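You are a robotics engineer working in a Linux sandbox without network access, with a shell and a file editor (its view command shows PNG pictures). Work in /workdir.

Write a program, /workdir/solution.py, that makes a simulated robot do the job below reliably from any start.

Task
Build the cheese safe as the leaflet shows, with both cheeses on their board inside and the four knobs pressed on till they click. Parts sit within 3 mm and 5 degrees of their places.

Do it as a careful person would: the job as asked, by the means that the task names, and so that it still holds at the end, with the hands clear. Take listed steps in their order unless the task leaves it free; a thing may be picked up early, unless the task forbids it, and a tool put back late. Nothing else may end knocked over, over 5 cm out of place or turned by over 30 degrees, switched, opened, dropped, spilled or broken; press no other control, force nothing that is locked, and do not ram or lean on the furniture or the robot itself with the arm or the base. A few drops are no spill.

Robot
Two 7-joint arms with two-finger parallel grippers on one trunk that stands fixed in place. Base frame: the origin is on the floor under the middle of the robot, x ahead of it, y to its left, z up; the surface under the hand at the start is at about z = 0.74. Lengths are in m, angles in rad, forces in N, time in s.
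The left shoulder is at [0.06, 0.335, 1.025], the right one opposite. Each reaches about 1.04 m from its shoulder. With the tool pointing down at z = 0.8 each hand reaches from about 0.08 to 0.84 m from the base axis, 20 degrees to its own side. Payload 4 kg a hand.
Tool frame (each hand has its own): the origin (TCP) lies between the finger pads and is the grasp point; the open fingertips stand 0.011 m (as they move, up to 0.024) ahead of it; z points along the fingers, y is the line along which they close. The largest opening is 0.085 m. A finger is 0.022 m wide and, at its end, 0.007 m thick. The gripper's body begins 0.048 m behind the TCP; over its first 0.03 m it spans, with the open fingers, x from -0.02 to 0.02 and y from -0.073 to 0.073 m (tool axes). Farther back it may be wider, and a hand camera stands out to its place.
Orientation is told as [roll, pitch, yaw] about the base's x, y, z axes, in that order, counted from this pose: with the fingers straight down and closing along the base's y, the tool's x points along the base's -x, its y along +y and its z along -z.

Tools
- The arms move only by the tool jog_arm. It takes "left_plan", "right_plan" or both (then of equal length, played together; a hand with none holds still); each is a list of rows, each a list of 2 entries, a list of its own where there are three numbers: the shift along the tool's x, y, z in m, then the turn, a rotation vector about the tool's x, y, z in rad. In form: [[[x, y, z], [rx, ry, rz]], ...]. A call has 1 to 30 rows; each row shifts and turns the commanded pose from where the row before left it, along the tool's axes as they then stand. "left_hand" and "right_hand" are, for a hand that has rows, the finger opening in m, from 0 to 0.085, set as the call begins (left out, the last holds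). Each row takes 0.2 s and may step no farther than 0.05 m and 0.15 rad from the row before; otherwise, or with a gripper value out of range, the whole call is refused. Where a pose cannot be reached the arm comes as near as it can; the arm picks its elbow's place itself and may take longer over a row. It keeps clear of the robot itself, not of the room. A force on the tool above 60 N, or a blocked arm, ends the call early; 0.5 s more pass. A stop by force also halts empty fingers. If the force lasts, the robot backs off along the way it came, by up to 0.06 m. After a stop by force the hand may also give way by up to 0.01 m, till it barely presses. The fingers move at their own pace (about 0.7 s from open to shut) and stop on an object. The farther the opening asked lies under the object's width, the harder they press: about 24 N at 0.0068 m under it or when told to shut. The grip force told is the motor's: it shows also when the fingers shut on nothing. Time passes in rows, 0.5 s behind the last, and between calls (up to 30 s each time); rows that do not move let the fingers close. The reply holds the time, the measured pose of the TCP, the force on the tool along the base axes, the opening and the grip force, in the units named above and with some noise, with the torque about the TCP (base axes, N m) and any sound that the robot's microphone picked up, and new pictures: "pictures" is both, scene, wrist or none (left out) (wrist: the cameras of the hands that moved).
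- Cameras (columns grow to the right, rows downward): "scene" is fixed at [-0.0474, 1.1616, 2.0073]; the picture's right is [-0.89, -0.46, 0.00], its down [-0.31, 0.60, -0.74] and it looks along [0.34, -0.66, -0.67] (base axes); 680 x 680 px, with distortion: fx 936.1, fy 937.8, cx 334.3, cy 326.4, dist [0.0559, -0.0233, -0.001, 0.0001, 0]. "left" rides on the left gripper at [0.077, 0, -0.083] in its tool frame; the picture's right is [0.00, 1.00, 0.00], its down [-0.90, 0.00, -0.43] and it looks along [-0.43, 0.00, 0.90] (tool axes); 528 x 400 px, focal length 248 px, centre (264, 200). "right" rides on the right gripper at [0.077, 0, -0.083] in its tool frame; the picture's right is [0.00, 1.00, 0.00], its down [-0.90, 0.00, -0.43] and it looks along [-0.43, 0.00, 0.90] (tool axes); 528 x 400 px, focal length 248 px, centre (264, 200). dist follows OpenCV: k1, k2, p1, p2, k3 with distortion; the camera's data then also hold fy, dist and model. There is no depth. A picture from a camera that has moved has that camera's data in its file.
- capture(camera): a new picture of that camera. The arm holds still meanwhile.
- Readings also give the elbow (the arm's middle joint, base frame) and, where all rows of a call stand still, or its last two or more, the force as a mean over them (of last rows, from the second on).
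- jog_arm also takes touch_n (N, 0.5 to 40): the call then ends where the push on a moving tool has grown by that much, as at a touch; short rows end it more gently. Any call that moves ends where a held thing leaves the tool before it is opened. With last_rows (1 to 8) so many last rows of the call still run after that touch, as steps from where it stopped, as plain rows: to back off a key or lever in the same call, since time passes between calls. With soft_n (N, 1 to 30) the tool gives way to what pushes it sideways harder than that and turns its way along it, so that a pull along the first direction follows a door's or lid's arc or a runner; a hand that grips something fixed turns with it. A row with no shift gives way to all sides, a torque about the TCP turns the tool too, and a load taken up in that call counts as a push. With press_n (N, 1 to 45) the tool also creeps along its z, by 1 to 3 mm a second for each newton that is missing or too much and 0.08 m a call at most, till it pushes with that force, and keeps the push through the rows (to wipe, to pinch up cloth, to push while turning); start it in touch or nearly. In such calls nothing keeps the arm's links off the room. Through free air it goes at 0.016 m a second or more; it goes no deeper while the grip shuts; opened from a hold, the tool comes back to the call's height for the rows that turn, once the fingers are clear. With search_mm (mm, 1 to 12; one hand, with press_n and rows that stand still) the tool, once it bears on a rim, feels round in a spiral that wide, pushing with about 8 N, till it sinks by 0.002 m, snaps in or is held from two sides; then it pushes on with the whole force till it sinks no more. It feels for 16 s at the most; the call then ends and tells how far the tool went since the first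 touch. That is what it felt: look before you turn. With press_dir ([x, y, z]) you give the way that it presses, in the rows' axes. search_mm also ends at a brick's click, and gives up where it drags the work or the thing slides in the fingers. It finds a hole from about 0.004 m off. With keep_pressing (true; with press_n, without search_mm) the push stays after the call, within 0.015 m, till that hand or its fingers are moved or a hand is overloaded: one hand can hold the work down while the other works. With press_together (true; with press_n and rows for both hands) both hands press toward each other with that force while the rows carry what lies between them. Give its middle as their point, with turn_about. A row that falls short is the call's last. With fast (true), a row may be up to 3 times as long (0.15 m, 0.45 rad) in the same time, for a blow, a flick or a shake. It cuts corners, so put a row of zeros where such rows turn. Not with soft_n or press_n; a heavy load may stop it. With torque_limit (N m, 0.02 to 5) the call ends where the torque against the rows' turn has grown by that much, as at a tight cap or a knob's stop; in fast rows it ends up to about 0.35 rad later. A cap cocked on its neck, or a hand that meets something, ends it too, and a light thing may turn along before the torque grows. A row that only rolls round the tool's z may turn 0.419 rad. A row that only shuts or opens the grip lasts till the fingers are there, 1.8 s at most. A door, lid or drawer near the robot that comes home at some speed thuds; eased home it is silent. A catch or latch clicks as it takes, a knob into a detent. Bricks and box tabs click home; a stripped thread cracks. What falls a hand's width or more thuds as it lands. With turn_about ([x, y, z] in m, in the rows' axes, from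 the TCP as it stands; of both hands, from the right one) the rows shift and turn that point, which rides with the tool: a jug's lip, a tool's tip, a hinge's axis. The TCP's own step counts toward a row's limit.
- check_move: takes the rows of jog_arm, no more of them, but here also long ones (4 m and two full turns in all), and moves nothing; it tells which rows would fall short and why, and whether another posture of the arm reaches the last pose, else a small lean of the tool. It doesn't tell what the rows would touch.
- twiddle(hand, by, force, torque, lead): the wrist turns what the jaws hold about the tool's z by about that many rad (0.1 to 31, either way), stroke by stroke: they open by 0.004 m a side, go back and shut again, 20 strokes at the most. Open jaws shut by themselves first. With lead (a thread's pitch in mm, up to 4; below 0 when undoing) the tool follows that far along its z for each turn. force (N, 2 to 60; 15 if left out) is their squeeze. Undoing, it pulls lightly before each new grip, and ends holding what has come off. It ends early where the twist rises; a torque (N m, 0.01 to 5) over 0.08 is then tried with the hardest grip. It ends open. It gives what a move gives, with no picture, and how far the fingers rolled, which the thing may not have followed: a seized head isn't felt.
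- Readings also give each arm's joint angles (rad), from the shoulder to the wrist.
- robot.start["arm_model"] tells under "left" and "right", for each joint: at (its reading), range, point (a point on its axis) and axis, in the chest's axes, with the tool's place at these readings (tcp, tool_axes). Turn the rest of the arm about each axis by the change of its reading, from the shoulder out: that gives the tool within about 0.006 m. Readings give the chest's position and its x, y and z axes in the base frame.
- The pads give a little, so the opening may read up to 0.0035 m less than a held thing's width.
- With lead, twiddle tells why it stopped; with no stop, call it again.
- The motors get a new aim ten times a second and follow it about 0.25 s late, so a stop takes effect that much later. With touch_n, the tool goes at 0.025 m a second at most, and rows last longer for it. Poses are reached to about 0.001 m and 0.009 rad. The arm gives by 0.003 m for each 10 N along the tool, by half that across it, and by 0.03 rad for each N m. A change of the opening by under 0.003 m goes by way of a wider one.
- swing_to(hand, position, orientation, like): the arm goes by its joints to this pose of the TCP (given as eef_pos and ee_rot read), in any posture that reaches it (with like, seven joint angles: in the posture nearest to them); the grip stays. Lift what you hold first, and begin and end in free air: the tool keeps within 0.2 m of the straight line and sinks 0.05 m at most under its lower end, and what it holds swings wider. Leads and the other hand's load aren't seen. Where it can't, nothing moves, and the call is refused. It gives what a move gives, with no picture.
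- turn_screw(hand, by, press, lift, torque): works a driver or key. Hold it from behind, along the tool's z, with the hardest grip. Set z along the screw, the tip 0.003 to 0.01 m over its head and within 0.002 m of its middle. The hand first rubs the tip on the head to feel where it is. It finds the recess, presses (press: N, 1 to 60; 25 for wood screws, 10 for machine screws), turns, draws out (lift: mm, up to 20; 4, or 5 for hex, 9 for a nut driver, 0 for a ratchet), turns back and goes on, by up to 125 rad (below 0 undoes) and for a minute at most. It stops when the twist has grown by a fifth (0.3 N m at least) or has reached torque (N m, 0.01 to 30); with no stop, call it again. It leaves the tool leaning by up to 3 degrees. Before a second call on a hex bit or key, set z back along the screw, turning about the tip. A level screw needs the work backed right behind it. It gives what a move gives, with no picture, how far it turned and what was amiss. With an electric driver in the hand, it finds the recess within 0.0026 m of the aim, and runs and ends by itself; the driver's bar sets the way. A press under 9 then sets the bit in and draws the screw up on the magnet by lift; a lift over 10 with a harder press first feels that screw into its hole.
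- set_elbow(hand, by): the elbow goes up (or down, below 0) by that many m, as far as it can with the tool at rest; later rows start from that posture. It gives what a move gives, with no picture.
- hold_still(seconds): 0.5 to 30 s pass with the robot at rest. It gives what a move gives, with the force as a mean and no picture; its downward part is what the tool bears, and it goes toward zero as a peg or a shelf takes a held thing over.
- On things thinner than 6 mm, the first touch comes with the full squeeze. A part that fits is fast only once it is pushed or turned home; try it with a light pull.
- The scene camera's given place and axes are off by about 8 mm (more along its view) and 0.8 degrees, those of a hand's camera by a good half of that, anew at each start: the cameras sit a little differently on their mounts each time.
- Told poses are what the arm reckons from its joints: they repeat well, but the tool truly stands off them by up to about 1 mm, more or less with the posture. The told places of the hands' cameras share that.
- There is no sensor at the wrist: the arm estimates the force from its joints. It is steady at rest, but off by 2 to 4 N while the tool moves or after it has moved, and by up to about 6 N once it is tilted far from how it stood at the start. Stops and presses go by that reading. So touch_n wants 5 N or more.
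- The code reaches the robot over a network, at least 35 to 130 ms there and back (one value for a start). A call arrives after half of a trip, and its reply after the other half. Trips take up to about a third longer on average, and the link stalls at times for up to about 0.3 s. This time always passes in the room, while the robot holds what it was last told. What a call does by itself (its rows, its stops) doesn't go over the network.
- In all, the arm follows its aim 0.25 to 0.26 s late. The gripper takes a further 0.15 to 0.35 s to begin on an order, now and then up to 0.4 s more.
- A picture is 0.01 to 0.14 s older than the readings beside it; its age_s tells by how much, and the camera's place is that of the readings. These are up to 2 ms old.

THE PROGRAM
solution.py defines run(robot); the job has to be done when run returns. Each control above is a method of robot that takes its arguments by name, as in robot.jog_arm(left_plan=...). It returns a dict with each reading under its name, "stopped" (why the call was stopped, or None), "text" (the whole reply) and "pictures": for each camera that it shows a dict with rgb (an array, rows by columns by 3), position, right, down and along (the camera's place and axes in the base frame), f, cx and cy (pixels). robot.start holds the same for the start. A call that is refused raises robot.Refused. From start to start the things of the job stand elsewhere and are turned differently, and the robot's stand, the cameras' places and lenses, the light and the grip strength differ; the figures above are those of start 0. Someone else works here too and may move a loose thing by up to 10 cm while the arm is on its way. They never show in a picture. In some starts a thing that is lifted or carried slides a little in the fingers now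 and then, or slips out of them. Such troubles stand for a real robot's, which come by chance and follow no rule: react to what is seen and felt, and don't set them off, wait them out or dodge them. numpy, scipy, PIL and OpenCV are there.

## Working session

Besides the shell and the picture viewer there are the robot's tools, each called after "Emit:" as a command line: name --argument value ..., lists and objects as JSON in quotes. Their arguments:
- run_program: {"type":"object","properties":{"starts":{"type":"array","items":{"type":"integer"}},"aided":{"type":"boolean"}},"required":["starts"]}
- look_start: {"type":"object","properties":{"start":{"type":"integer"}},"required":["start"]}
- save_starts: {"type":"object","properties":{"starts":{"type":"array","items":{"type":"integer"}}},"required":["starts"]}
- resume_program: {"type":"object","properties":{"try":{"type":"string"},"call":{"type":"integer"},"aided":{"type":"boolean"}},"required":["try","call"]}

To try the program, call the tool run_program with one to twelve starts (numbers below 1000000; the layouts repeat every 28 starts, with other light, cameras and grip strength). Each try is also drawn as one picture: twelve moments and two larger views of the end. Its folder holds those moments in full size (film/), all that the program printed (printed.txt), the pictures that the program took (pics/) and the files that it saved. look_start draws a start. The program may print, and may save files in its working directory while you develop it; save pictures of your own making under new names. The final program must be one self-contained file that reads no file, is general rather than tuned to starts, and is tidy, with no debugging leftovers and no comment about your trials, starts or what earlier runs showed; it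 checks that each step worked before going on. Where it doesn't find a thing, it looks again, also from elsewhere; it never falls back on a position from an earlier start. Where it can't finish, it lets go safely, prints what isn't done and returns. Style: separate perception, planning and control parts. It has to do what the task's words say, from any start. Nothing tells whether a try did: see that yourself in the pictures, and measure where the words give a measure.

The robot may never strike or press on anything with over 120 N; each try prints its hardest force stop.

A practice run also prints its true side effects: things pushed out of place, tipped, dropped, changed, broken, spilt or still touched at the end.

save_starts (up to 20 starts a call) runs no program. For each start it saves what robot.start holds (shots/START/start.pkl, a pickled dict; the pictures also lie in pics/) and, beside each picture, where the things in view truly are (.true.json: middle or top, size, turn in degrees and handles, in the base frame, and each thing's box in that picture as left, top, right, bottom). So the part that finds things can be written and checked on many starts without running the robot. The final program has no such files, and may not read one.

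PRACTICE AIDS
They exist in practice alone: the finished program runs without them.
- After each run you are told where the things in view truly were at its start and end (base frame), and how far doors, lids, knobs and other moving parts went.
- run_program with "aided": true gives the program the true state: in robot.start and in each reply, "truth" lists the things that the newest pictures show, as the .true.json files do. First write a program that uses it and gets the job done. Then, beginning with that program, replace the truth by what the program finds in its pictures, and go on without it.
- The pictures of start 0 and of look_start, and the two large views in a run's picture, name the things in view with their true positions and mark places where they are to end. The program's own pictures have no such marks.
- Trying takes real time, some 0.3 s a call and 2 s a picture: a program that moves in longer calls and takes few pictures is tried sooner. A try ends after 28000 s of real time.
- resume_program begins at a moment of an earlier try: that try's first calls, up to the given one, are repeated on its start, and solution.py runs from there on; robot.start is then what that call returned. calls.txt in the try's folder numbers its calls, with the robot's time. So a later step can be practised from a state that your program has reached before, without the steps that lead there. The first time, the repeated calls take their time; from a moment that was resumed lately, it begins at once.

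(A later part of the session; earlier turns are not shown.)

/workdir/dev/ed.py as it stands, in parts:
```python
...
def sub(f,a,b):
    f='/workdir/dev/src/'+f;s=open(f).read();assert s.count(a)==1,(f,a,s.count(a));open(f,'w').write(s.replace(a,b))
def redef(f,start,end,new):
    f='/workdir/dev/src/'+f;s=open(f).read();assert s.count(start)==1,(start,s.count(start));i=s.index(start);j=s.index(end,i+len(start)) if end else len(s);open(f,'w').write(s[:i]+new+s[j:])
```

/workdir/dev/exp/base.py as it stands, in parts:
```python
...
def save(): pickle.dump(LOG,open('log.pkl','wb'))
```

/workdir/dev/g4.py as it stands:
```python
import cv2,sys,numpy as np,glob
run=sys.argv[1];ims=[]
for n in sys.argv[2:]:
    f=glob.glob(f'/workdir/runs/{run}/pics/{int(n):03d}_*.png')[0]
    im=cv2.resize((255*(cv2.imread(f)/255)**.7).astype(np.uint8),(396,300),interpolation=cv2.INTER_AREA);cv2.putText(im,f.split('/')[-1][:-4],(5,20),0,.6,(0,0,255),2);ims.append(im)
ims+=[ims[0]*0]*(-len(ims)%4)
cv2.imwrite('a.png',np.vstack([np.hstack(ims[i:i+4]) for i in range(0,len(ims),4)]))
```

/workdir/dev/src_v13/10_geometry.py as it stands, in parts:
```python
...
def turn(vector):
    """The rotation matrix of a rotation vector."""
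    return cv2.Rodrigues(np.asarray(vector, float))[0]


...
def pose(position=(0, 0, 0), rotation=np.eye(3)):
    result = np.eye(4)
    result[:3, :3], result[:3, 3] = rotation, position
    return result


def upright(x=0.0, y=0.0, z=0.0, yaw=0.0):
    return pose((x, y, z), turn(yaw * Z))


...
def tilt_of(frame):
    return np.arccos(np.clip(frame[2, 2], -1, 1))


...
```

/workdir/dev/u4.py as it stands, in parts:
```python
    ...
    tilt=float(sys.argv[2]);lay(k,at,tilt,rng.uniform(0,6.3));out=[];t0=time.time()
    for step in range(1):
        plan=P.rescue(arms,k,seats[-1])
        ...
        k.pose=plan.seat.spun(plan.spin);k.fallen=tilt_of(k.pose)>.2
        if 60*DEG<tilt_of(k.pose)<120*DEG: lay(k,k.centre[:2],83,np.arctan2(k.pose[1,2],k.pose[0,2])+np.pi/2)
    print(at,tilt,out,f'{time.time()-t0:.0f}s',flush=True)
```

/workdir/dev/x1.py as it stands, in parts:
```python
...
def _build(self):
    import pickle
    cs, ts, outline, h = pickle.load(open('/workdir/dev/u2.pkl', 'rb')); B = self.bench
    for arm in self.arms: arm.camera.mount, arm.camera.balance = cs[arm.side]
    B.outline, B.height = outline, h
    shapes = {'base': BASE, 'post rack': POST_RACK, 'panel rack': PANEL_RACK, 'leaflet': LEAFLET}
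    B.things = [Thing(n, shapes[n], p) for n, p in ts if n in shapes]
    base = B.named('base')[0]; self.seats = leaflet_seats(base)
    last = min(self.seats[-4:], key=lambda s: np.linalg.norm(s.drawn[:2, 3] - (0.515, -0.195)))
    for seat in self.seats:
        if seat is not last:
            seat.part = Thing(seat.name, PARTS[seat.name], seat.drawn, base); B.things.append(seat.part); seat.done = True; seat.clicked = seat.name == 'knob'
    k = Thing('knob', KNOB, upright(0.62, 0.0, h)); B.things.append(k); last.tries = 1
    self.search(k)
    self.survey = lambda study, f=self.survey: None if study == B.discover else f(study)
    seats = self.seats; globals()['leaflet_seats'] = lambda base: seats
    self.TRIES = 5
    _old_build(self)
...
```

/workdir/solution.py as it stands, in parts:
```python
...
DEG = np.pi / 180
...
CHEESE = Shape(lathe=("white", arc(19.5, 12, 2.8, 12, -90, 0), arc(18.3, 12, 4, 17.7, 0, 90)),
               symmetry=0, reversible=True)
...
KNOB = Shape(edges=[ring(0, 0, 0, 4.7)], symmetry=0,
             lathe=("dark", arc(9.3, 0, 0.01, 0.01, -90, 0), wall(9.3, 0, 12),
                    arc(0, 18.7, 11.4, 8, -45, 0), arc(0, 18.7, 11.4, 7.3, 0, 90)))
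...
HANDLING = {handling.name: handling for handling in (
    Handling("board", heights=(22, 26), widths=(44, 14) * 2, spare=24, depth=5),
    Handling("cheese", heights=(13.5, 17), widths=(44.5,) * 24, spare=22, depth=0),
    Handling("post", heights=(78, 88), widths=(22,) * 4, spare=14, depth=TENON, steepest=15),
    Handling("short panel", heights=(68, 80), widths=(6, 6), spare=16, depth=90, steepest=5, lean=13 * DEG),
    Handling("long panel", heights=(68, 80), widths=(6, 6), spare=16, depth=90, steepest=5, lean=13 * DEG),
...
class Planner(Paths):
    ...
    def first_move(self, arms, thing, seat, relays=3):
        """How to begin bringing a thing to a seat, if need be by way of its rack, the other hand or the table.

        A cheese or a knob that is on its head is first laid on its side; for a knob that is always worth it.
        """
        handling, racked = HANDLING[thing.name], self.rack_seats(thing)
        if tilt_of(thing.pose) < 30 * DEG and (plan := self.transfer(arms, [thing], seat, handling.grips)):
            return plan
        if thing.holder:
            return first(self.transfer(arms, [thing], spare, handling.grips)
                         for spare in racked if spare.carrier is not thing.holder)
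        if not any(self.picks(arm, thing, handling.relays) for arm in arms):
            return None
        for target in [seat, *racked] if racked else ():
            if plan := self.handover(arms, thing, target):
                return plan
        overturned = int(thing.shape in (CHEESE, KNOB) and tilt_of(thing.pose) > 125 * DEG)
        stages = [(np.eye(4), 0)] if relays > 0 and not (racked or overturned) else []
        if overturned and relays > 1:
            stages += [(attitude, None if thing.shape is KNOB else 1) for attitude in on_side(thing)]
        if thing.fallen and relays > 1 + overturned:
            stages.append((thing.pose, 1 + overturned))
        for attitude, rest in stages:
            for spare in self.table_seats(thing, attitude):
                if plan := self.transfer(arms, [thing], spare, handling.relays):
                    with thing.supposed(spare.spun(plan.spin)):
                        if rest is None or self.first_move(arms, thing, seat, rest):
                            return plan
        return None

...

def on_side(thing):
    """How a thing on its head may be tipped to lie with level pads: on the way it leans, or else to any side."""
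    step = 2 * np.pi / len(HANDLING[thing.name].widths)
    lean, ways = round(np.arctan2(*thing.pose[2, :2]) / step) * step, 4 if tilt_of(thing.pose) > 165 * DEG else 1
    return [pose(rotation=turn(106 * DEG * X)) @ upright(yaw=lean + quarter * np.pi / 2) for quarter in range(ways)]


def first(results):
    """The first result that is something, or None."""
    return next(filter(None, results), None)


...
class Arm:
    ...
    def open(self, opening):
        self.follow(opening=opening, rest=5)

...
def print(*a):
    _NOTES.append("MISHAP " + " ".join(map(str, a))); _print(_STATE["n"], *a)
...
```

Emit:
resume_program --try "045_start338" --call 341

```text
start 338: the program ran to its end; ended at 1349 s after 39 calls; force stops 0; side effects: none; picture: runs/047_start338/film.png
truly, at the start (base frame, m): cheese safe base middle [0.612, -0.201, 0.757], turned -149.0 degrees; corner post middle [0.509, 0.12, 0.811], turned -96.0 degrees; corner post middle [0.503, 0.071, 0.811], turned -96.0 degrees; corner post middle [0.498, 0.021, 0.811], turned -96.0 degrees; corner post middle [0.493, -0.029, 0.811], turned -96.0 degrees; short gauze panel middle [0.595, -0.438, 0.792], turned -89.0 degrees; short gauze panel middle [0.635, -0.437, 0.792], turned -89.0 degrees; long gauze panel middle [0.675, -0.437, 0.792], turned -89.0 degrees; long gauze panel middle [0.715, -0.437, 0.792], turned -89.0 degrees; cheese board middle [0.479, -0.502, 0.758], turned -44.0 degrees; small goat cheese middle [0.648, -0.64, 0.755], turned 114.0 degrees; small goat cheese middle [0.455, -0.37, 0.755], turned 135.0 degrees; cheese safe roof middle [0.719, 0.06, 0.761], turned -81.0 degrees; wooden knob middle [0.409, 0.039, 0.753], turned 75.0 degrees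; wooden knob middle [0.673, 0.203, 0.753], turned 47.0 degrees; wooden knob middle [0.867, 0.132, 0.753], turned -115.0 degrees
truly, at the end (base frame, m): cheese safe base middle [0.612, -0.201, 0.757], turned -149.0 degrees; corner post middle [0.652, -0.112, 0.817], turned -148.0 degrees; corner post middle [0.515, -0.195, 0.816], turned -59.0 degrees; corner post middle [0.573, -0.291, 0.817], turned 31.0 degrees; short gauze panel middle [0.68, -0.16, 0.813], turned -59.0 degrees; short gauze panel middle [0.544, -0.242, 0.813], turned -59.0 degrees; long gauze panel middle [0.641, -0.249, 0.813], turned 31.0 degrees; long gauze panel middle [0.583, -0.154, 0.813], turned 31.0 degrees; cheese board middle [0.612, -0.201, 0.787], turned 31.0 degrees; small goat cheese middle [0.642, -0.183, 0.793], turned 161.0 degrees; small goat cheese middle [0.584, -0.219, 0.793], turned 166.0 degrees; cheese safe roof middle [0.613, -0.201, 0.88], turned -149.0 degrees; wooden knob middle [0.652, -0.112, 0.882], turned 6.0 degrees; wooden knob middle [0.59, 0.04, 0.752], turned -178.0 degrees; wooden knob middle [0.573, -0.291, 0.882], turned -60.0 degrees
25 the knob needs a closer look; looking again
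37 stopping: no way (dev stop)
39 not in place: knob
39 calls 39 real 168 cpu 53
```

```bash
cd /workdir; grep -E "^(PLAN|VIA|FOUND|MISHAP|INSERT|     HOLD)" runs/047_start338/notes.txt | cut -c1-140 | head -30; cd dev; python g4.py 047_start338 $(ls ../runs/047_start338/pics/*.png | xargs -n1 basename | cut -c1-3 | grep -v 000 | tail -8)
```

```text
FOUND knob True [0.624 0.009 0.753] tilt 152 fallen True holder None
PLAN knob left pitch 50 cost 4.06h11
VIA None [0.59  0.052 0.757] tilt 1.9
     HOLD d[ 0.1  1.8 -1. ] r[74. 12. -0.]
     HOLD d[ 0.3  2.1 -0.7] r[100.  17.  -0.]
     HOLD d[ 0.5  1.9 -1.5] r[116.  31.  -1.]
INSERT knob off [0.1 0.1 0.4]
MISHAP the knob needs a closer look; looking again
FOUND knob True [0.589 0.04  0.752] tilt 106 fallen True holder None
MISHAP stopping: no way (dev stop)
MISHAP not in place: knob
```

View /workdir/dev/a.png

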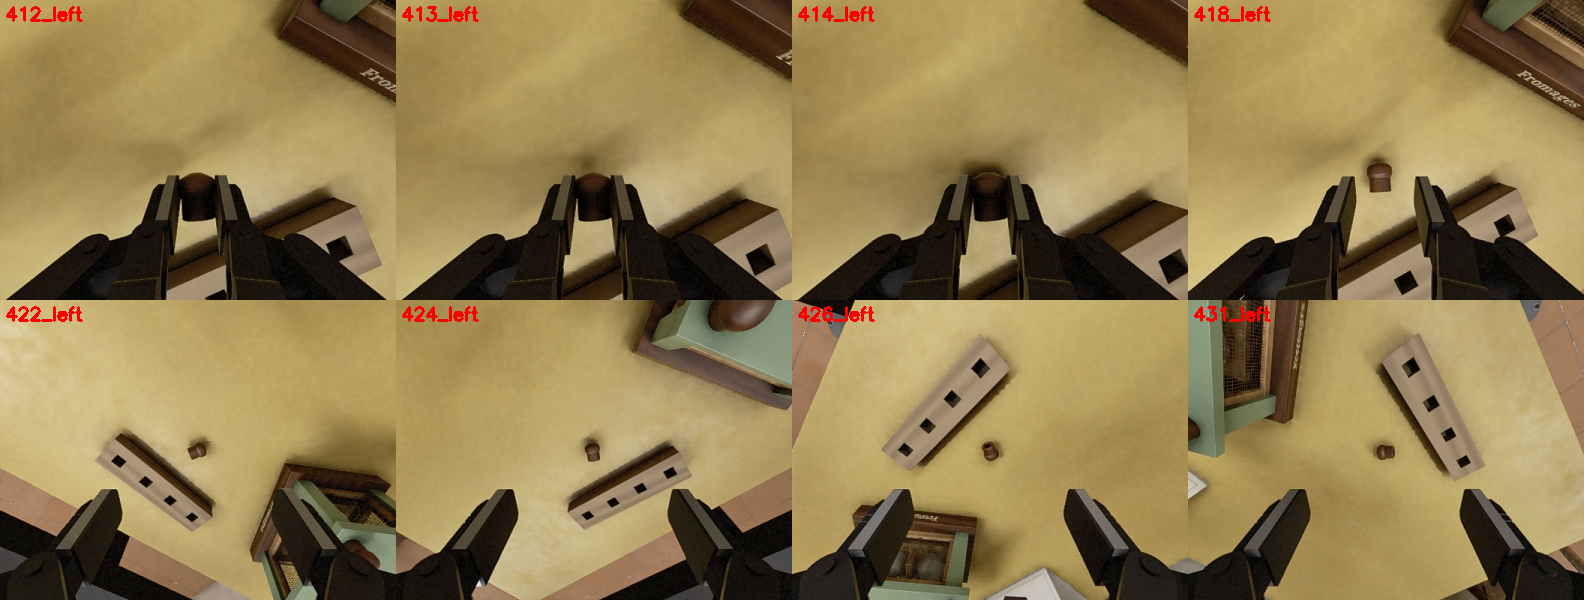

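```bash
cd /workdir/dev; cat > e1.py <<'E'
from ed import *
redef(P,'def on_side(','def first(results)','''def tippings(thing):
    """The attitudes by which a cheese or knob gets off its head, with level pads; none for other things.

    It is tipped on the way it leans, or else to any side. A knob may rest on its head's edge, and then needs more.
    """
    tilt, step = tilt_of(thing.pose) / DEG, 2 * np.pi / len(HANDLING[thing.name].widths)
    if tilt <= {CHEESE: 150, KNOB: 98}.get(thing.shape, 180):
        return []
    lean = round(np.arctan2(*thing.pose[2, :2]) / step) * step
    tipped = pose(rotation=turn((106 if tilt > 125 else 83) * DEG * X))
    return [tipped @ upright(yaw=lean + quarter * np.pi / 2) for quarter in range(4 if tilt > 165 else 1)]


''')
sub(P,'''        overturned = int(thing.shape in (CHEESE, KNOB) and tilt_of(thing.pose) > 125 * DEG)
''','''        overturned = int(bool(tipped := tippings(thing)))
''')
sub(P,'for attitude in on_side(thing)]','for attitude in tipped]')
E
python e1.py; python lint.py; awk 'length>120' src/*.py; grep -n "^def tilt_of" -A3 src/10_geometry.py; sed -i 's/for step in range(1)/for step in range(5)/; s/if 60\*DEG<tilt_of(k.pose)<120\*DEG: lay(k,k.centre\[:2\],83,/if 60*DEG<tilt_of(k.pose)<120*DEG: lay(k,k.centre[:2],tilt_of(k.pose)\/DEG,/' u4.py; export OMP_NUM_THREADS=1; (timeout 15 python u4.py 106 152 1 > u1.txt 2>&1 &) ; timeout 15 python u4.py 106 152 0; cat u1.txt; sed -i 's/self.TRIES = 5/self.TRIES = 9/' x1.py; cd ..; dev/build.sh; cat dev/x1.py >> solution.py
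```

```text
unused ['_']
undefined set()
83:def tilt_of(frame):
84-    return np.arccos(np.clip(frame[2, 2], -1, 1))
85-
86-
2896 solution.py
```

Emit:
resume_program --try "045_start338" --call 341

```text
start 338: the program ran to its end; ended at 1596 s after 97 calls; force stops 0; side effects: none; picture: runs/048_start338/film.png
truly, at the start (base frame, m): cheese safe base middle [0.612, -0.201, 0.757], turned -149.0 degrees; corner post middle [0.509, 0.12, 0.811], turned -96.0 degrees; corner post middle [0.503, 0.071, 0.811], turned -96.0 degrees; corner post middle [0.498, 0.021, 0.811], turned -96.0 degrees; corner post middle [0.493, -0.029, 0.811], turned -96.0 degrees; short gauze panel middle [0.595, -0.438, 0.792], turned -89.0 degrees; short gauze panel middle [0.635, -0.437, 0.792], turned -89.0 degrees; long gauze panel middle [0.675, -0.437, 0.792], turned -89.0 degrees; long gauze panel middle [0.715, -0.437, 0.792], turned -89.0 degrees; cheese board middle [0.479, -0.502, 0.758], turned -44.0 degrees; small goat cheese middle [0.648, -0.64, 0.755], turned 114.0 degrees; small goat cheese middle [0.455, -0.37, 0.755], turned 135.0 degrees; cheese safe roof middle [0.719, 0.06, 0.761], turned -81.0 degrees; wooden knob middle [0.409, 0.039, 0.753], turned 75.0 degrees; wooden knob middle [0.673, 0.203, 0.753], turned 47.0 degrees; wooden knob middle [0.867, 0.132, 0.753], turned -115.0 degrees
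truly, at the end (base frame, m): cheese safe base middle [0.612, -0.201, 0.757], turned -149.0 degrees; corner post middle [0.652, -0.112, 0.816], turned -149.0 degrees; corner post middle [0.515, -0.195, 0.817], turned -59.0 degrees; corner post middle [0.573, -0.291, 0.816], turned 31.0 degrees; short gauze panel middle [0.544, -0.243, 0.813], turned -59.0 degrees; long gauze panel middle [0.641, -0.249, 0.813], turned 31.0 degrees; long gauze panel middle [0.584, -0.153, 0.813], turned 31.0 degrees; cheese board middle [0.612, -0.201, 0.787], turned 31.0 degrees; small goat cheese middle [0.584, -0.219, 0.793], turned 166.0 degrees; cheese safe roof middle [0.612, -0.202, 0.88], turned -149.0 degrees; wooden knob middle [0.652, -0.112, 0.882], turned 6.0 degrees; wooden knob middle [0.573, -0.291, 0.882], turned -60.0 degrees
21 the knob fell out of the fingers; looking again
64 the knob didn't click; looking again
97 the cheese safe is built
97 calls 97 real 381 cpu 125
```

```bash
cd /workdir; grep -E "^(PLAN|VIA|FOUND|MISHAP|INSERT|     HOLD)|snap|pop|click" runs/048_start338/notes.txt | cut -c1-190 | head -50; cd dev; python g4.py 048_start338 $(ls ../runs/048_start338/pics/*.png | xargs -n1 basename | cut -c1-3 | grep -v 000 | sed -n '5,200p' | awk 'NR%2==1' | tail -20)
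```

```text
FOUND knob True [0.624 0.009 0.753] tilt 152 fallen True holder None
PLAN knob left pitch 50 cost 4.08h11
VIA None [0.59  0.052 0.757] tilt 1.9
MISHAP the knob fell out of the fingers; looking again
FOUND knob True [0.601 0.03  0.751] tilt 80 fallen True holder None
PLAN knob left pitch 60 cost 1.52h16
VIA None [0.61  0.06  0.741] tilt 0.0
     HOLD d[0.4 0.7 0. ] r[ -6. -15.   1.]
     HOLD d[ 0.6  0.5 -0.1] r[  6. -20.   1.]
     HOLD d[ 0.8  0.7 -0.2] r[ -3. -22.   1.]
INSERT knob off [0.7 0.3 1.5]
PLAN knob right pitch 0 cost 0.14h14
     HOLD d[-1.1  0.2  0. ] r[-1. -5. -0.]
     HOLD d[-1.2 -0.   0.4] r[ 4. -9. -0.]
     HOLD d[-1.2  0.2  0.2] r[  2. -10.   0.]
62 jog r t1450 r3 p[0.5178, -0.1939, 0.8976] F[0.3, -1.3, -0.5] w0.0227 g35.7 q3 -0.35 uch_n=10 stopped in row 3 (right hand): TOUCH ['heard: snap']
INSERT knob off [ 0.  -0.1 -0.5]
63 jog r t1453 r5 p[0.5183, -0.1937, 0.8979] F[1.8, 0.0, -0.4] w0.0456 g0.1 q3 -0.35 _hand=0.045  ['heard: pop']
MISHAP the knob didn't click; looking again
PLAN knob right pitch 0 cost 0.23h18
88 jog r t1578 r6 p[0.5164, -0.1953, 0.9021] F[0.2, -0.9, 1.9] w0.0227 g35.1 q3 0.44 _hand=0  ['heard: snap']
89 jog r t1579 r6 p[0.5162, -0.1951, 0.9262] F[0.3, -0.8, -3.0] w0.0227 g36.4 q3 0.44   ['heard: pop']
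     HOLD d[-0.7  0.1  0.6] r[ 12. -11.   0.]
     HOLD d[-0.8  0.1  0.6] r[  8. -17.   0.]
     HOLD d[-0.6  0.3  0.4] r[  8. -20.   0.]
93 jog r t1587 r3 p[0.5164, -0.1951, 0.902] F[0.2, -1.5, -0.1] w0.0227 g35.7 q3 0.45 uch_n=7 stopped in row 2 (right hand): TOUCH ['heard: snap']
INSERT knob off [ 0.1  0.4 -0.2]
MISHAP the cheese safe is built
```

View /workdir/dev/a.png

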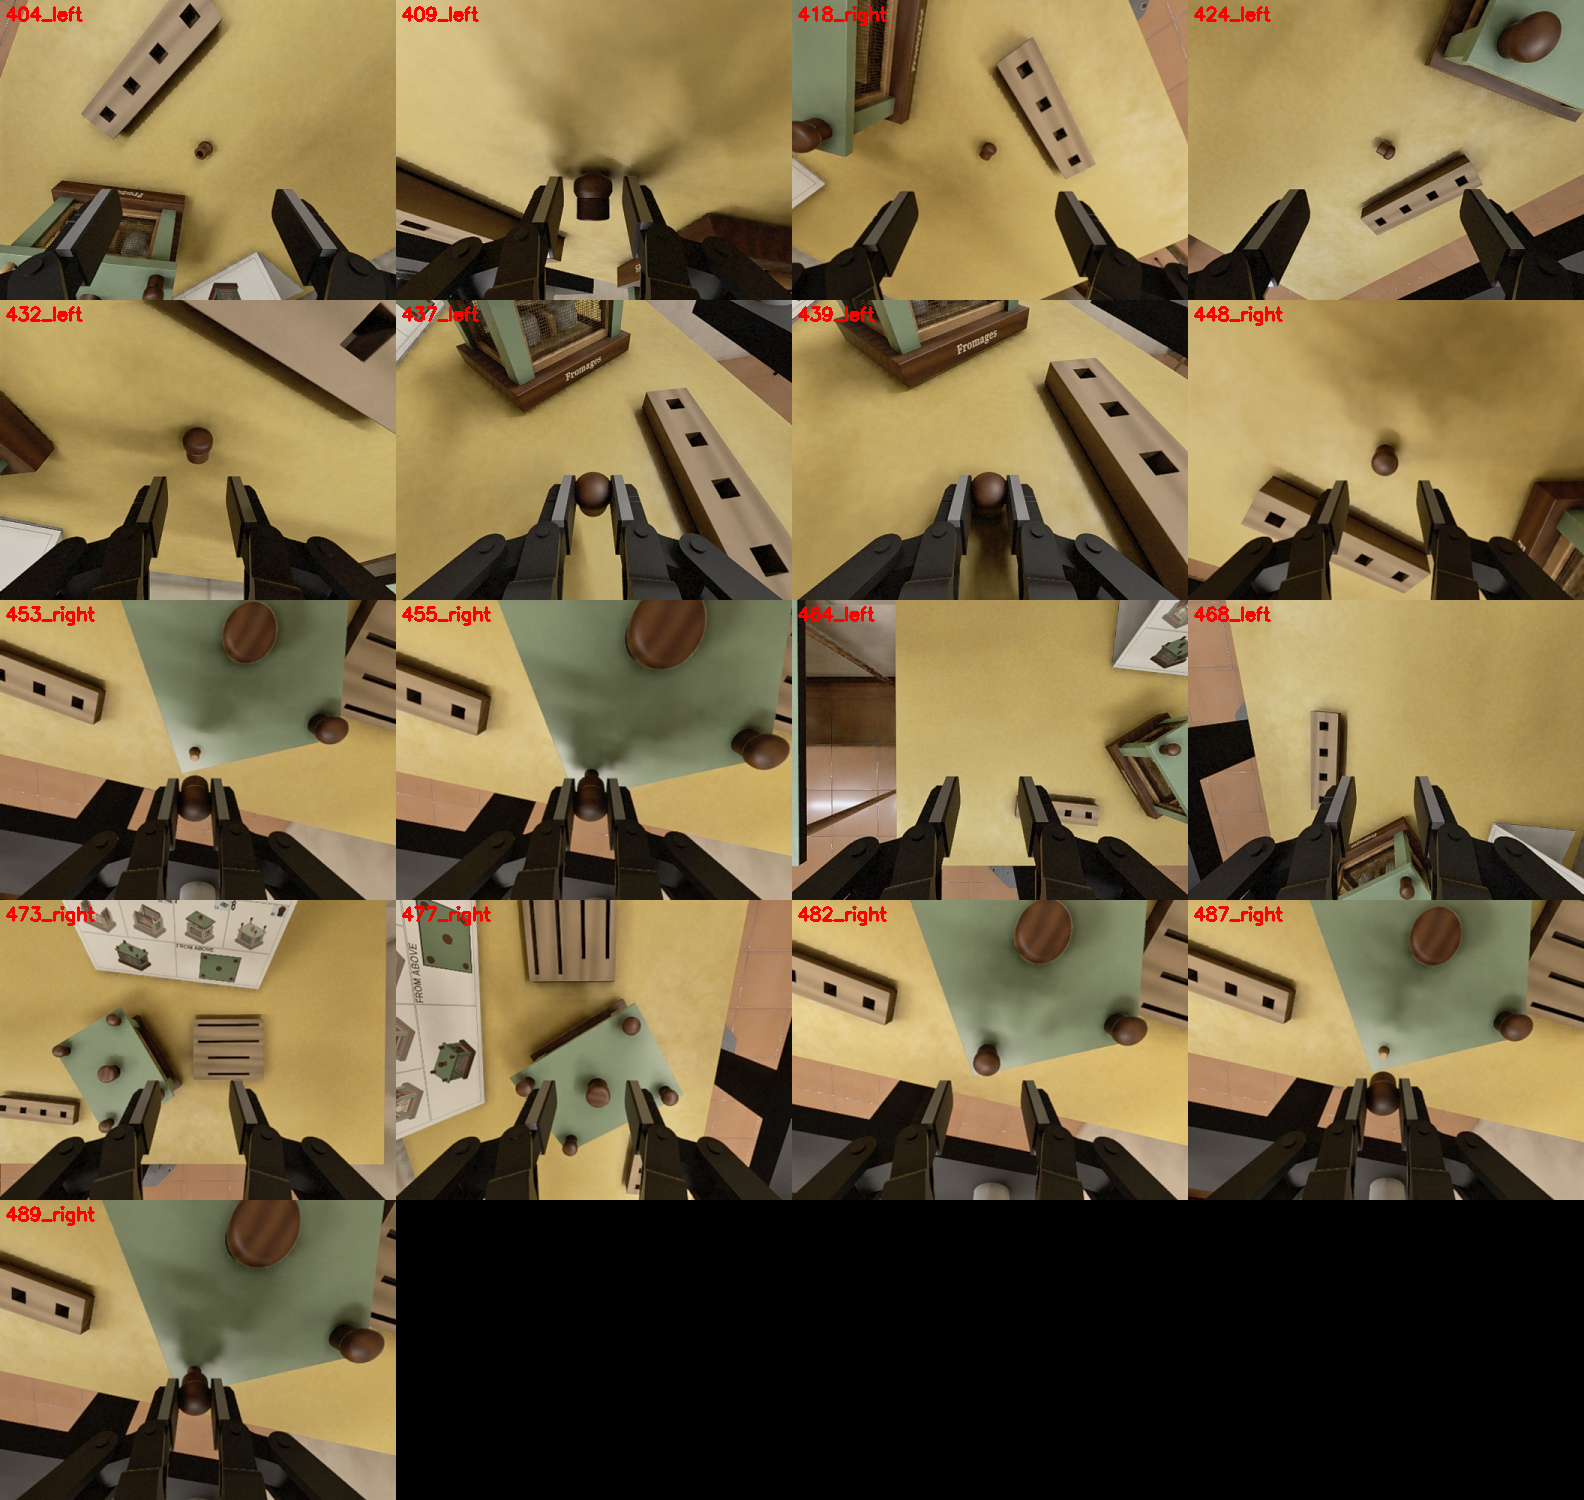

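```bash
cd /workdir; ls dev; cp dev/final_v13.py solution.py; wc -l solution.py; diff -r dev/src dev/src_v13 | head -200
```

```text
__pycache__
a.png
a1.png
a2.png
a3.png
b.png
build.sh
c2.py
cal0.pkl
cg.py
colours.py
d1.py
d2.py
d3.py
e1.py
ed.py
exp
f1.py
f10.py
f11.py
f2.py
f3.py
f4.py
f5.py
f6.py
f7.py
f8.py
f9.py
final_v13.py
fitdev.py
g1.py
g2.py
g3.py
g4.py
g5.py
h1.py
h2.py
h3.py
h4.py
hs.py
ins.sh
k1.py
k2.py
k3.py
k4.py
k5.py
k6.py
k7.py
kd.py
kn.py
kn2.py
layouts.png
layouts.py
lib.py
lint.py
m1.py
m2.py
m3.py
m4.py
m5.py
mem.py
p1.py
pin.py
plot_layouts.py
q1.py
q2.py
r1.py
r2.py
r3.py
r4.py
r5.py
r6.py
r7.py
r8.py
reach.py
sf.py
sheet0.png
sheet12.png
sheet18.png
sheet24.png
sheet6.png
slips.py
src
src_v10
src_v11
src_v12
src_v13
src_v2
src_v3
src_v4
src_v4b
src_v5
src_v6
src_v7
src_v8
src_v9
t1.py
t2.py
t3.py
t4.py
t5.py
t_c.py
t_k.py
t_o.py
t_sw.py
t_v.py
trace.py
u1.py
u1.txt
u2.pkl
u2.py
u3.py
u4.py
util.py
v1_dev.py
x.py
x1.py
2738 solution.py
diff -r dev/src/20_shapes.py dev/src_v13/20_shapes.py
153a154
> CHEESE_ON_SIDE = turn(106 * DEG * X)
159,161c160,161
< KNOB = Shape(edges=[ring(0, 0, 0, 4.7)], symmetry=0,
<              lathe=("dark", arc(9.3, 0, 0.01, 0.01, -90, 0), wall(9.3, 0, 12),
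<                     arc(0, 18.7, 11.4, 8, -45, 0), arc(0, 18.7, 11.4, 7.3, 0, 90)))
---
> KNOB = Shape(lathe=("dark", arc(9.3, 0, 0.01, 0.01, -90, 0), wall(9.3, 0, 12),
>                     arc(0, 18.7, 11.4, 8, -45, 0), arc(0, 18.7, 11.4, 7.3, 0, 90)), symmetry=0)
diff -r dev/src/45_planner.py dev/src_v13/45_planner.py
522,525c522
<         """How to begin bringing a thing to a seat, if need be by way of its rack, the other hand or the table.
< 
<         A cheese or a knob that is on its head is first laid on its side; for a knob that is always worth it.
<         """
---
>         """How to begin bringing a thing to a seat, if need be by way of its rack, the other hand or the table."""
537,538c534,535
<         overturned = int(bool(tipped := tippings(thing)))
<         stages = [(np.eye(4), 0)] if relays > 0 and not (racked or overturned) else []
---
>         stages = [(np.eye(4), 0)] if relays > 0 and not racked else []
>         overturned = int(thing.shape is CHEESE and tilt_of(thing.pose) > 150 * DEG)
540c537
<             stages += [(attitude, None if thing.shape is KNOB else 1) for attitude in tipped]
---
>             stages += [(pose(rotation=CHEESE_ON_SIDE) @ upright(yaw=quarter * np.pi / 2), 1) for quarter in range(4)]
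547c544
<                         if rest is None or self.first_move(arms, thing, seat, rest):
---
>                         if self.first_move(arms, thing, seat, rest):
687,699d683
< 
< 
< def tippings(thing):
<     """The attitudes by which a cheese or knob gets off its head, with level pads; none for other things.
< 
<     It is tipped on the way it leans, or else to any side. A knob may rest on its head's edge, and then needs more.
<     """
<     tilt, step = tilt_of(thing.pose) / DEG, 2 * np.pi / len(HANDLING[thing.name].widths)
<     if tilt <= {CHEESE: 150, KNOB: 98}.get(thing.shape, 180):
<         return []
<     lean = round(np.arctan2(*thing.pose[2, :2]) / step) * step
<     tipped = pose(rotation=turn((106 if tilt > 125 else 83) * DEG * X))
<     return [tipped @ upright(yaw=lean + quarter * np.pi / 2) for quarter in range(4 if tilt > 165 else 1)]
```

```bash
cd /workdir; ls -d */ | head -20; ls -ld --time-style=full-iso tries/04[2-8]* 2>/dev/null | awk '{print $6,$7,$9}' | head -60; nproc; uptime
```

```text
dev/
pics/
runs/
shots/
start0/
2
 18:33:56 up 22:46,  0 users,  load average: 0.18, 0.31, 0.50
```

```bash
cd /workdir; ls runs | tail -12; for d in runs/043* runs/045*; do ls -ld --time-style=+%H:%M:%S $d $d/* | awk '{print $6,$7}' | sort | head -40; done
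```

```text
045_start335
045_start336
045_start337
045_start338
045_start339
045_start340
045_start341
045_start342
045_start343
046_start338
047_start338
048_start338
00:00:00 runs/043_start320/calls.txt
00:00:00 runs/043_start320/film.png
15:15:09 runs/043_start320/solution.py
15:37:42 runs/043_start320/pics
15:37:45 runs/043_start320/printed.txt
15:38:28 runs/043_start320/film
15:38:30 runs/043_start320
00:00:00 runs/043_start321/calls.txt
00:00:00 runs/043_start321/film.png
15:14:20 runs/043_start321/solution.py
15:37:40 runs/043_start321/pics
15:37:44 runs/043_start321/printed.txt
15:38:17 runs/043_start321
15:38:17 runs/043_start321/film
00:00:00 runs/043_start322/calls.txt
00:00:00 runs/043_start322/film.png
15:14:23 runs/043_start322/solution.py
15:38:37 runs/043_start322/pics
15:38:41 runs/043_start322/printed.txt
15:39:14 runs/043_start322
15:39:14 runs/043_start322/film
00:00:00 runs/043_start323/calls.txt
00:00:00 runs/043_start323/film.png
15:14:24 runs/043_start323/solution.py
15:39:35 runs/043_start323/pics
15:39:38 runs/043_start323/printed.txt
15:40:15 runs/043_start323
15:40:15 runs/043_start323/film
00:00:00 runs/043_start324/calls.txt
00:00:00 runs/043_start324/film.png
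15:15:12 runs/043_start324/solution.py
15:37:15 runs/043_start324/pics
15:37:18 runs/043_start324/printed.txt
15:38:00 runs/043_start324/film
15:38:02 runs/043_start324
00:00:00 runs/043_start325/calls.txt
00:00:00 runs/043_start325/film.png
15:14:24 runs/043_start325/solution.py
15:33:55 runs/043_start325/pics
15:33:59 runs/043_start325/printed.txt
15:34:36 runs/043_start325/film
15:34:38 runs/043_start325
00:00:00 runs/043_start326/calls.txt
00:00:00 runs/043_start326/film.png
15:15:59 runs/043_start326/solution.py
15:45:27 runs/043_start326/pics
15:45:30 runs/043_start326/printed.txt
15:46:26 runs/043_start326
15:46:26 runs/043_start326/film
00:00:00 runs/043_start327/calls.txt
00:00:00 runs/043_start327/film.png
15:15:07 runs/043_start327/solution.py
15:39:59 runs/043_start327/pics
15:40:02 runs/043_start327/printed.txt
15:40:46 runs/043_start327
15:40:46 runs/043_start327/film
00:00:00 runs/043_start328/calls.txt
00:00:00 runs/043_start328/film.png
15:16:00 runs/043_start328/solution.py
15:41:15 runs/043_start328/pics
15:41:18 runs/043_start328/printed.txt
15:42:04 runs/043_start328
15:42:04 runs/043_start328/film
00:00:00 runs/043_start329/calls.txt
00:00:00 runs/043_start329/film.png
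15:15:12 runs/043_start329/solution.py
15:36:27 runs/043_start329/pics
15:36:31 runs/043_start329/printed.txt
15:37:17 runs/043_start329/film
15:37:20 runs/043_start329
00:00:00 runs/043_start330/calls.txt
00:00:00 runs/043_start330/film.png
15:15:57 runs/043_start330/solution.py
15:39:49 runs/043_start330/pics
15:39:51 runs/043_start330/printed.txt
15:40:34 runs/043_start330
15:40:34 runs/043_start330/film
00:00:00 runs/043_start331/calls.txt
00:00:00 runs/043_start331/film.png
15:16:01 runs/043_start331/solution.py
15:41:51 runs/043_start331/pics
15:41:54 runs/043_start331/printed.txt
15:42:42 runs/043_start331
15:42:42 runs/043_start331/film
00:00:00 runs/045_start332/calls.txt
00:00:00 runs/045_start332/film.png
16:04:25 runs/045_start332/solution.py
16:33:37 runs/045_start332/pics
16:33:40 runs/045_start332/printed.txt
16:34:41 runs/045_start332
16:34:41 runs/045_start332/film
00:00:00 runs/045_start333/calls.txt
00:00:00 runs/045_start333/film.png
16:03:59 runs/045_start333/solution.py
16:30:24 runs/045_start333/pics
16:30:28 runs/045_start333/printed.txt
16:32:00 runs/045_start333
16:32:00 runs/045_start333/film
00:00:00 runs/045_start334/calls.txt
00:00:00 runs/045_start334/film.png
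16:03:37 runs/045_start334/solution.py
16:32:38 runs/045_start334/pics
16:32:42 runs/045_start334/printed.txt
16:33:26 runs/045_start334
16:33:26 runs/045_start334/film
00:00:00 runs/045_start335/calls.txt
00:00:00 runs/045_start335/film.png
16:04:24 runs/045_start335/solution.py
16:30:21 runs/045_start335/pics
16:30:24 runs/045_start335/printed.txt
16:32:02 runs/045_start335
16:32:02 runs/045_start335/film
00:00:00 runs/045_start336/calls.txt
00:00:00 runs/045_start336/film.png
16:03:59 runs/045_start336/solution.py
16:29:55 runs/045_start336/pics
16:29:59 runs/045_start336/printed.txt
16:31:43 runs/045_start336
16:31:43 runs/045_start336/film
00:00:00 runs/045_start337/calls.txt
00:00:00 runs/045_start337/film.png
16:03:59 runs/045_start337/solution.py
16:36:56 runs/045_start337/pics
16:37:00 runs/045_start337/printed.txt
16:38:20 runs/045_start337
16:38:20 runs/045_start337/film
00:00:00 runs/045_start338/calls.txt
00:00:00 runs/045_start338/film.png
16:03:56 runs/045_start338/solution.py
17:29:16 runs/045_start338/pics
17:29:32 runs/045_start338/printed.txt
17:31:51 runs/045_start338/film
17:31:52 runs/045_start338
00:00:00 runs/045_start339/calls.txt
00:00:00 runs/045_start339/film.png
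16:04:21 runs/045_start339/solution.py
16:26:19 runs/045_start339/pics
16:26:21 runs/045_start339/printed.txt
16:26:52 runs/045_start339/film
16:26:55 runs/045_start339
00:00:00 runs/045_start340/calls.txt
00:00:00 runs/045_start340/film.png
16:03:36 runs/045_start340/solution.py
16:33:04 runs/045_start340/pics
16:33:08 runs/045_start340/printed.txt
16:34:01 runs/045_start340/film
16:34:03 runs/045_start340
00:00:00 runs/045_start341/calls.txt
00:00:00 runs/045_start341/film.png
16:04:24 runs/045_start341/solution.py
16:33:53 runs/045_start341/pics
16:33:57 runs/045_start341/printed.txt
16:34:47 runs/045_start341/film
16:34:49 runs/045_start341
00:00:00 runs/045_start342/calls.txt
00:00:00 runs/045_start342/film.png
16:03:35 runs/045_start342/solution.py
16:29:44 runs/045_start342/pics
16:29:48 runs/045_start342/printed.txt
16:30:30 runs/045_start342/film
16:30:32 runs/045_start342
00:00:00 runs/045_start343/calls.txt
00:00:00 runs/045_start343/film.png
16:03:37 runs/045_start343/solution.py
16:22:25 runs/045_start343/pics
16:22:27 runs/045_start343/printed.txt
16:22:56 runs/045_start343/film
16:22:58 runs/045_start343
```

```bash
cd /workdir; cmp solution.py runs/045_start343/solution.py && cmp solution.py runs/043_start320/solution.py && echo "identical to the tried program"; python -m py_compile solution.py && echo compiles; grep -nE "open\(|pickle|np\.load|imread|imwrite|truth|\.save\(" solution.py | head; grep -nE "^(import|from) " solution.py; ls runs/045_start343/film; python - <<'E'
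from PIL import Image
im=Image.open('/workdir/runs/045_start343/film.png'); print(im.size)
E
for s in $(seq 332 343); do echo "== $s: $(tail -n 2 runs/045_start$s/printed.txt | tr '\n' '|' | cut -c1-220)"; done
```

```text
identical to the tried program
compiles
2065:    def open(self, opening):
2317:        pick.arm.open(pick.grip.opening)
2345:            taker.open(plan.grip.opening)
2349:        giver.open(plan.giver.grip.opening)
2479:        self.arm.open(pick.grip.opening)
7:import itertools
8:import re
9:from contextlib import contextmanager, suppress
10:from dataclasses import dataclass, replace
11:from functools import cached_property, lru_cache
12:from typing import NamedTuple
14:import cv2
15:import numpy as np
16:from scipy import ndimage
17:from scipy.optimize import least_squares
18:from scipy.spatial import cKDTree
19:from scipy.spatial.distance import cdist
20:from scipy.spatial.transform import Rotation
00_0s.png
01_36s.png
02_77s.png
03_142s.png
04_181s.png
05_226s.png
06_269s.png
07_333s.png
08_421s.png
09_530s.png
10_670s.png
11_814s.png
(1280, 1000)
== 332: the cheese safe is built|
== 333: the cheese safe is built|
== 334: the cheese safe is built|
== 335: the knob isn't where it was; looking again|the cheese safe is built|
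== 336: the knob isn't where it was; looking again|the cheese safe is built|
== 337: the knob isn't where it was; looking again|the cheese safe is built|
== 338: stopping: giving up on a knob|not in place: knob|
== 339: the cheese safe is built|
== 340: the post needs a closer look; looking again|the cheese safe is built|
== 341: the roof isn't where it was; looking again|the cheese safe is built|
== 342: the cheese safe is built|
== 343: the cheese safe is built|
```

View /workdir/runs/045_start343/film.png

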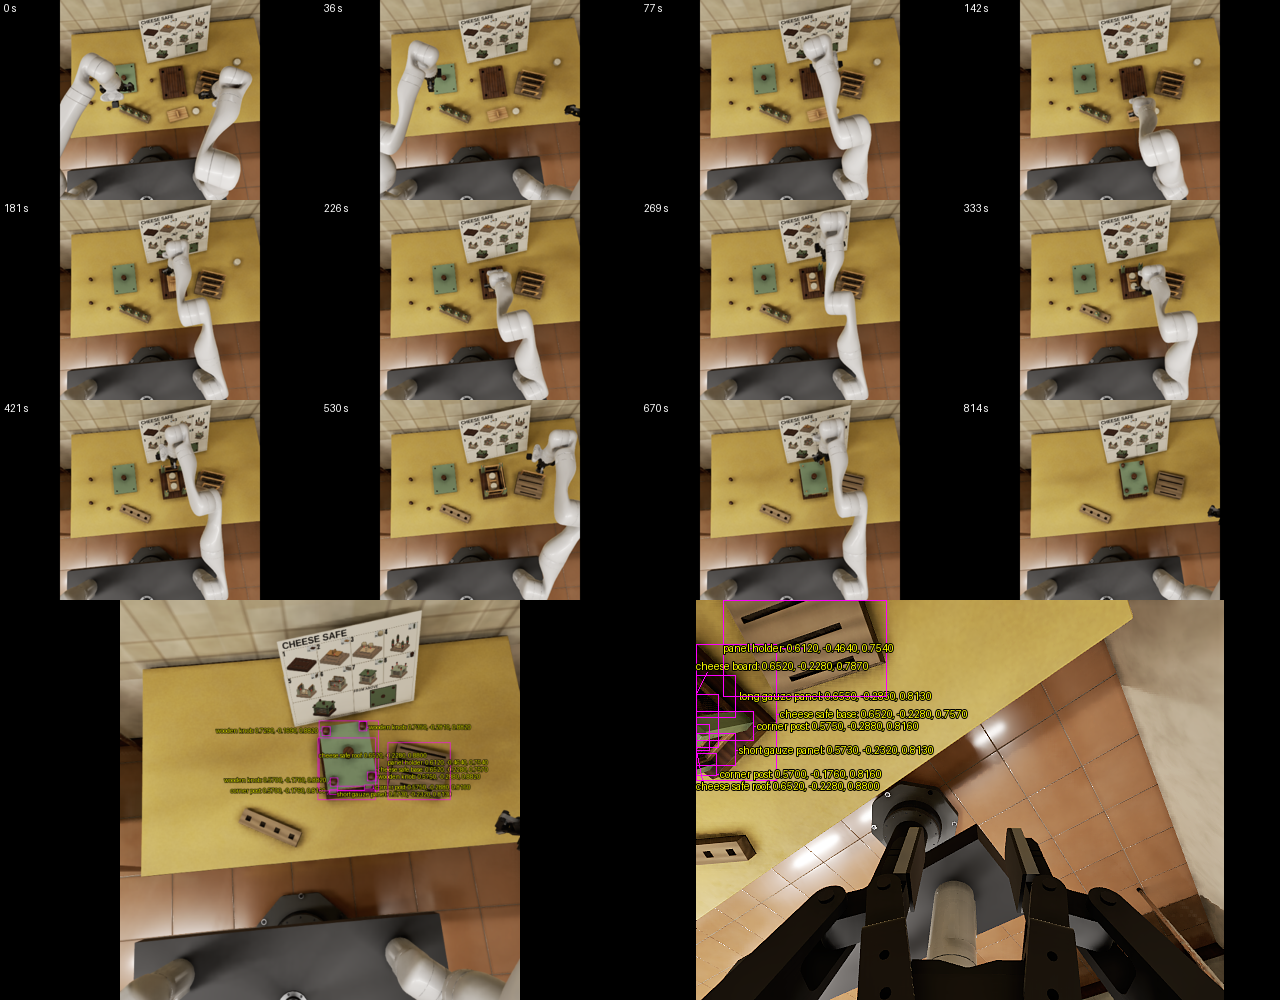

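```bash
cd /workdir; python - <<'E'
from PIL import Image, ImageDraw
import glob
W=420
sheet=Image.new('RGB',(4*W,3*W))
for i,s in enumerate(range(332,344)):
    f=sorted(glob.glob(f'runs/045_start{s}/film/*.png'))[-1]
    im=Image.open(f).convert('RGB').resize((W,W),Image.LANCZOS)
    ImageDraw.Draw(im).text((5,5),str(s),fill=(255,0,0))
    sheet.paste(im,((i%4)*W,(i//4)*W))
sheet.save('dev/ends_045.png')
E
```

```text
(no output)
```

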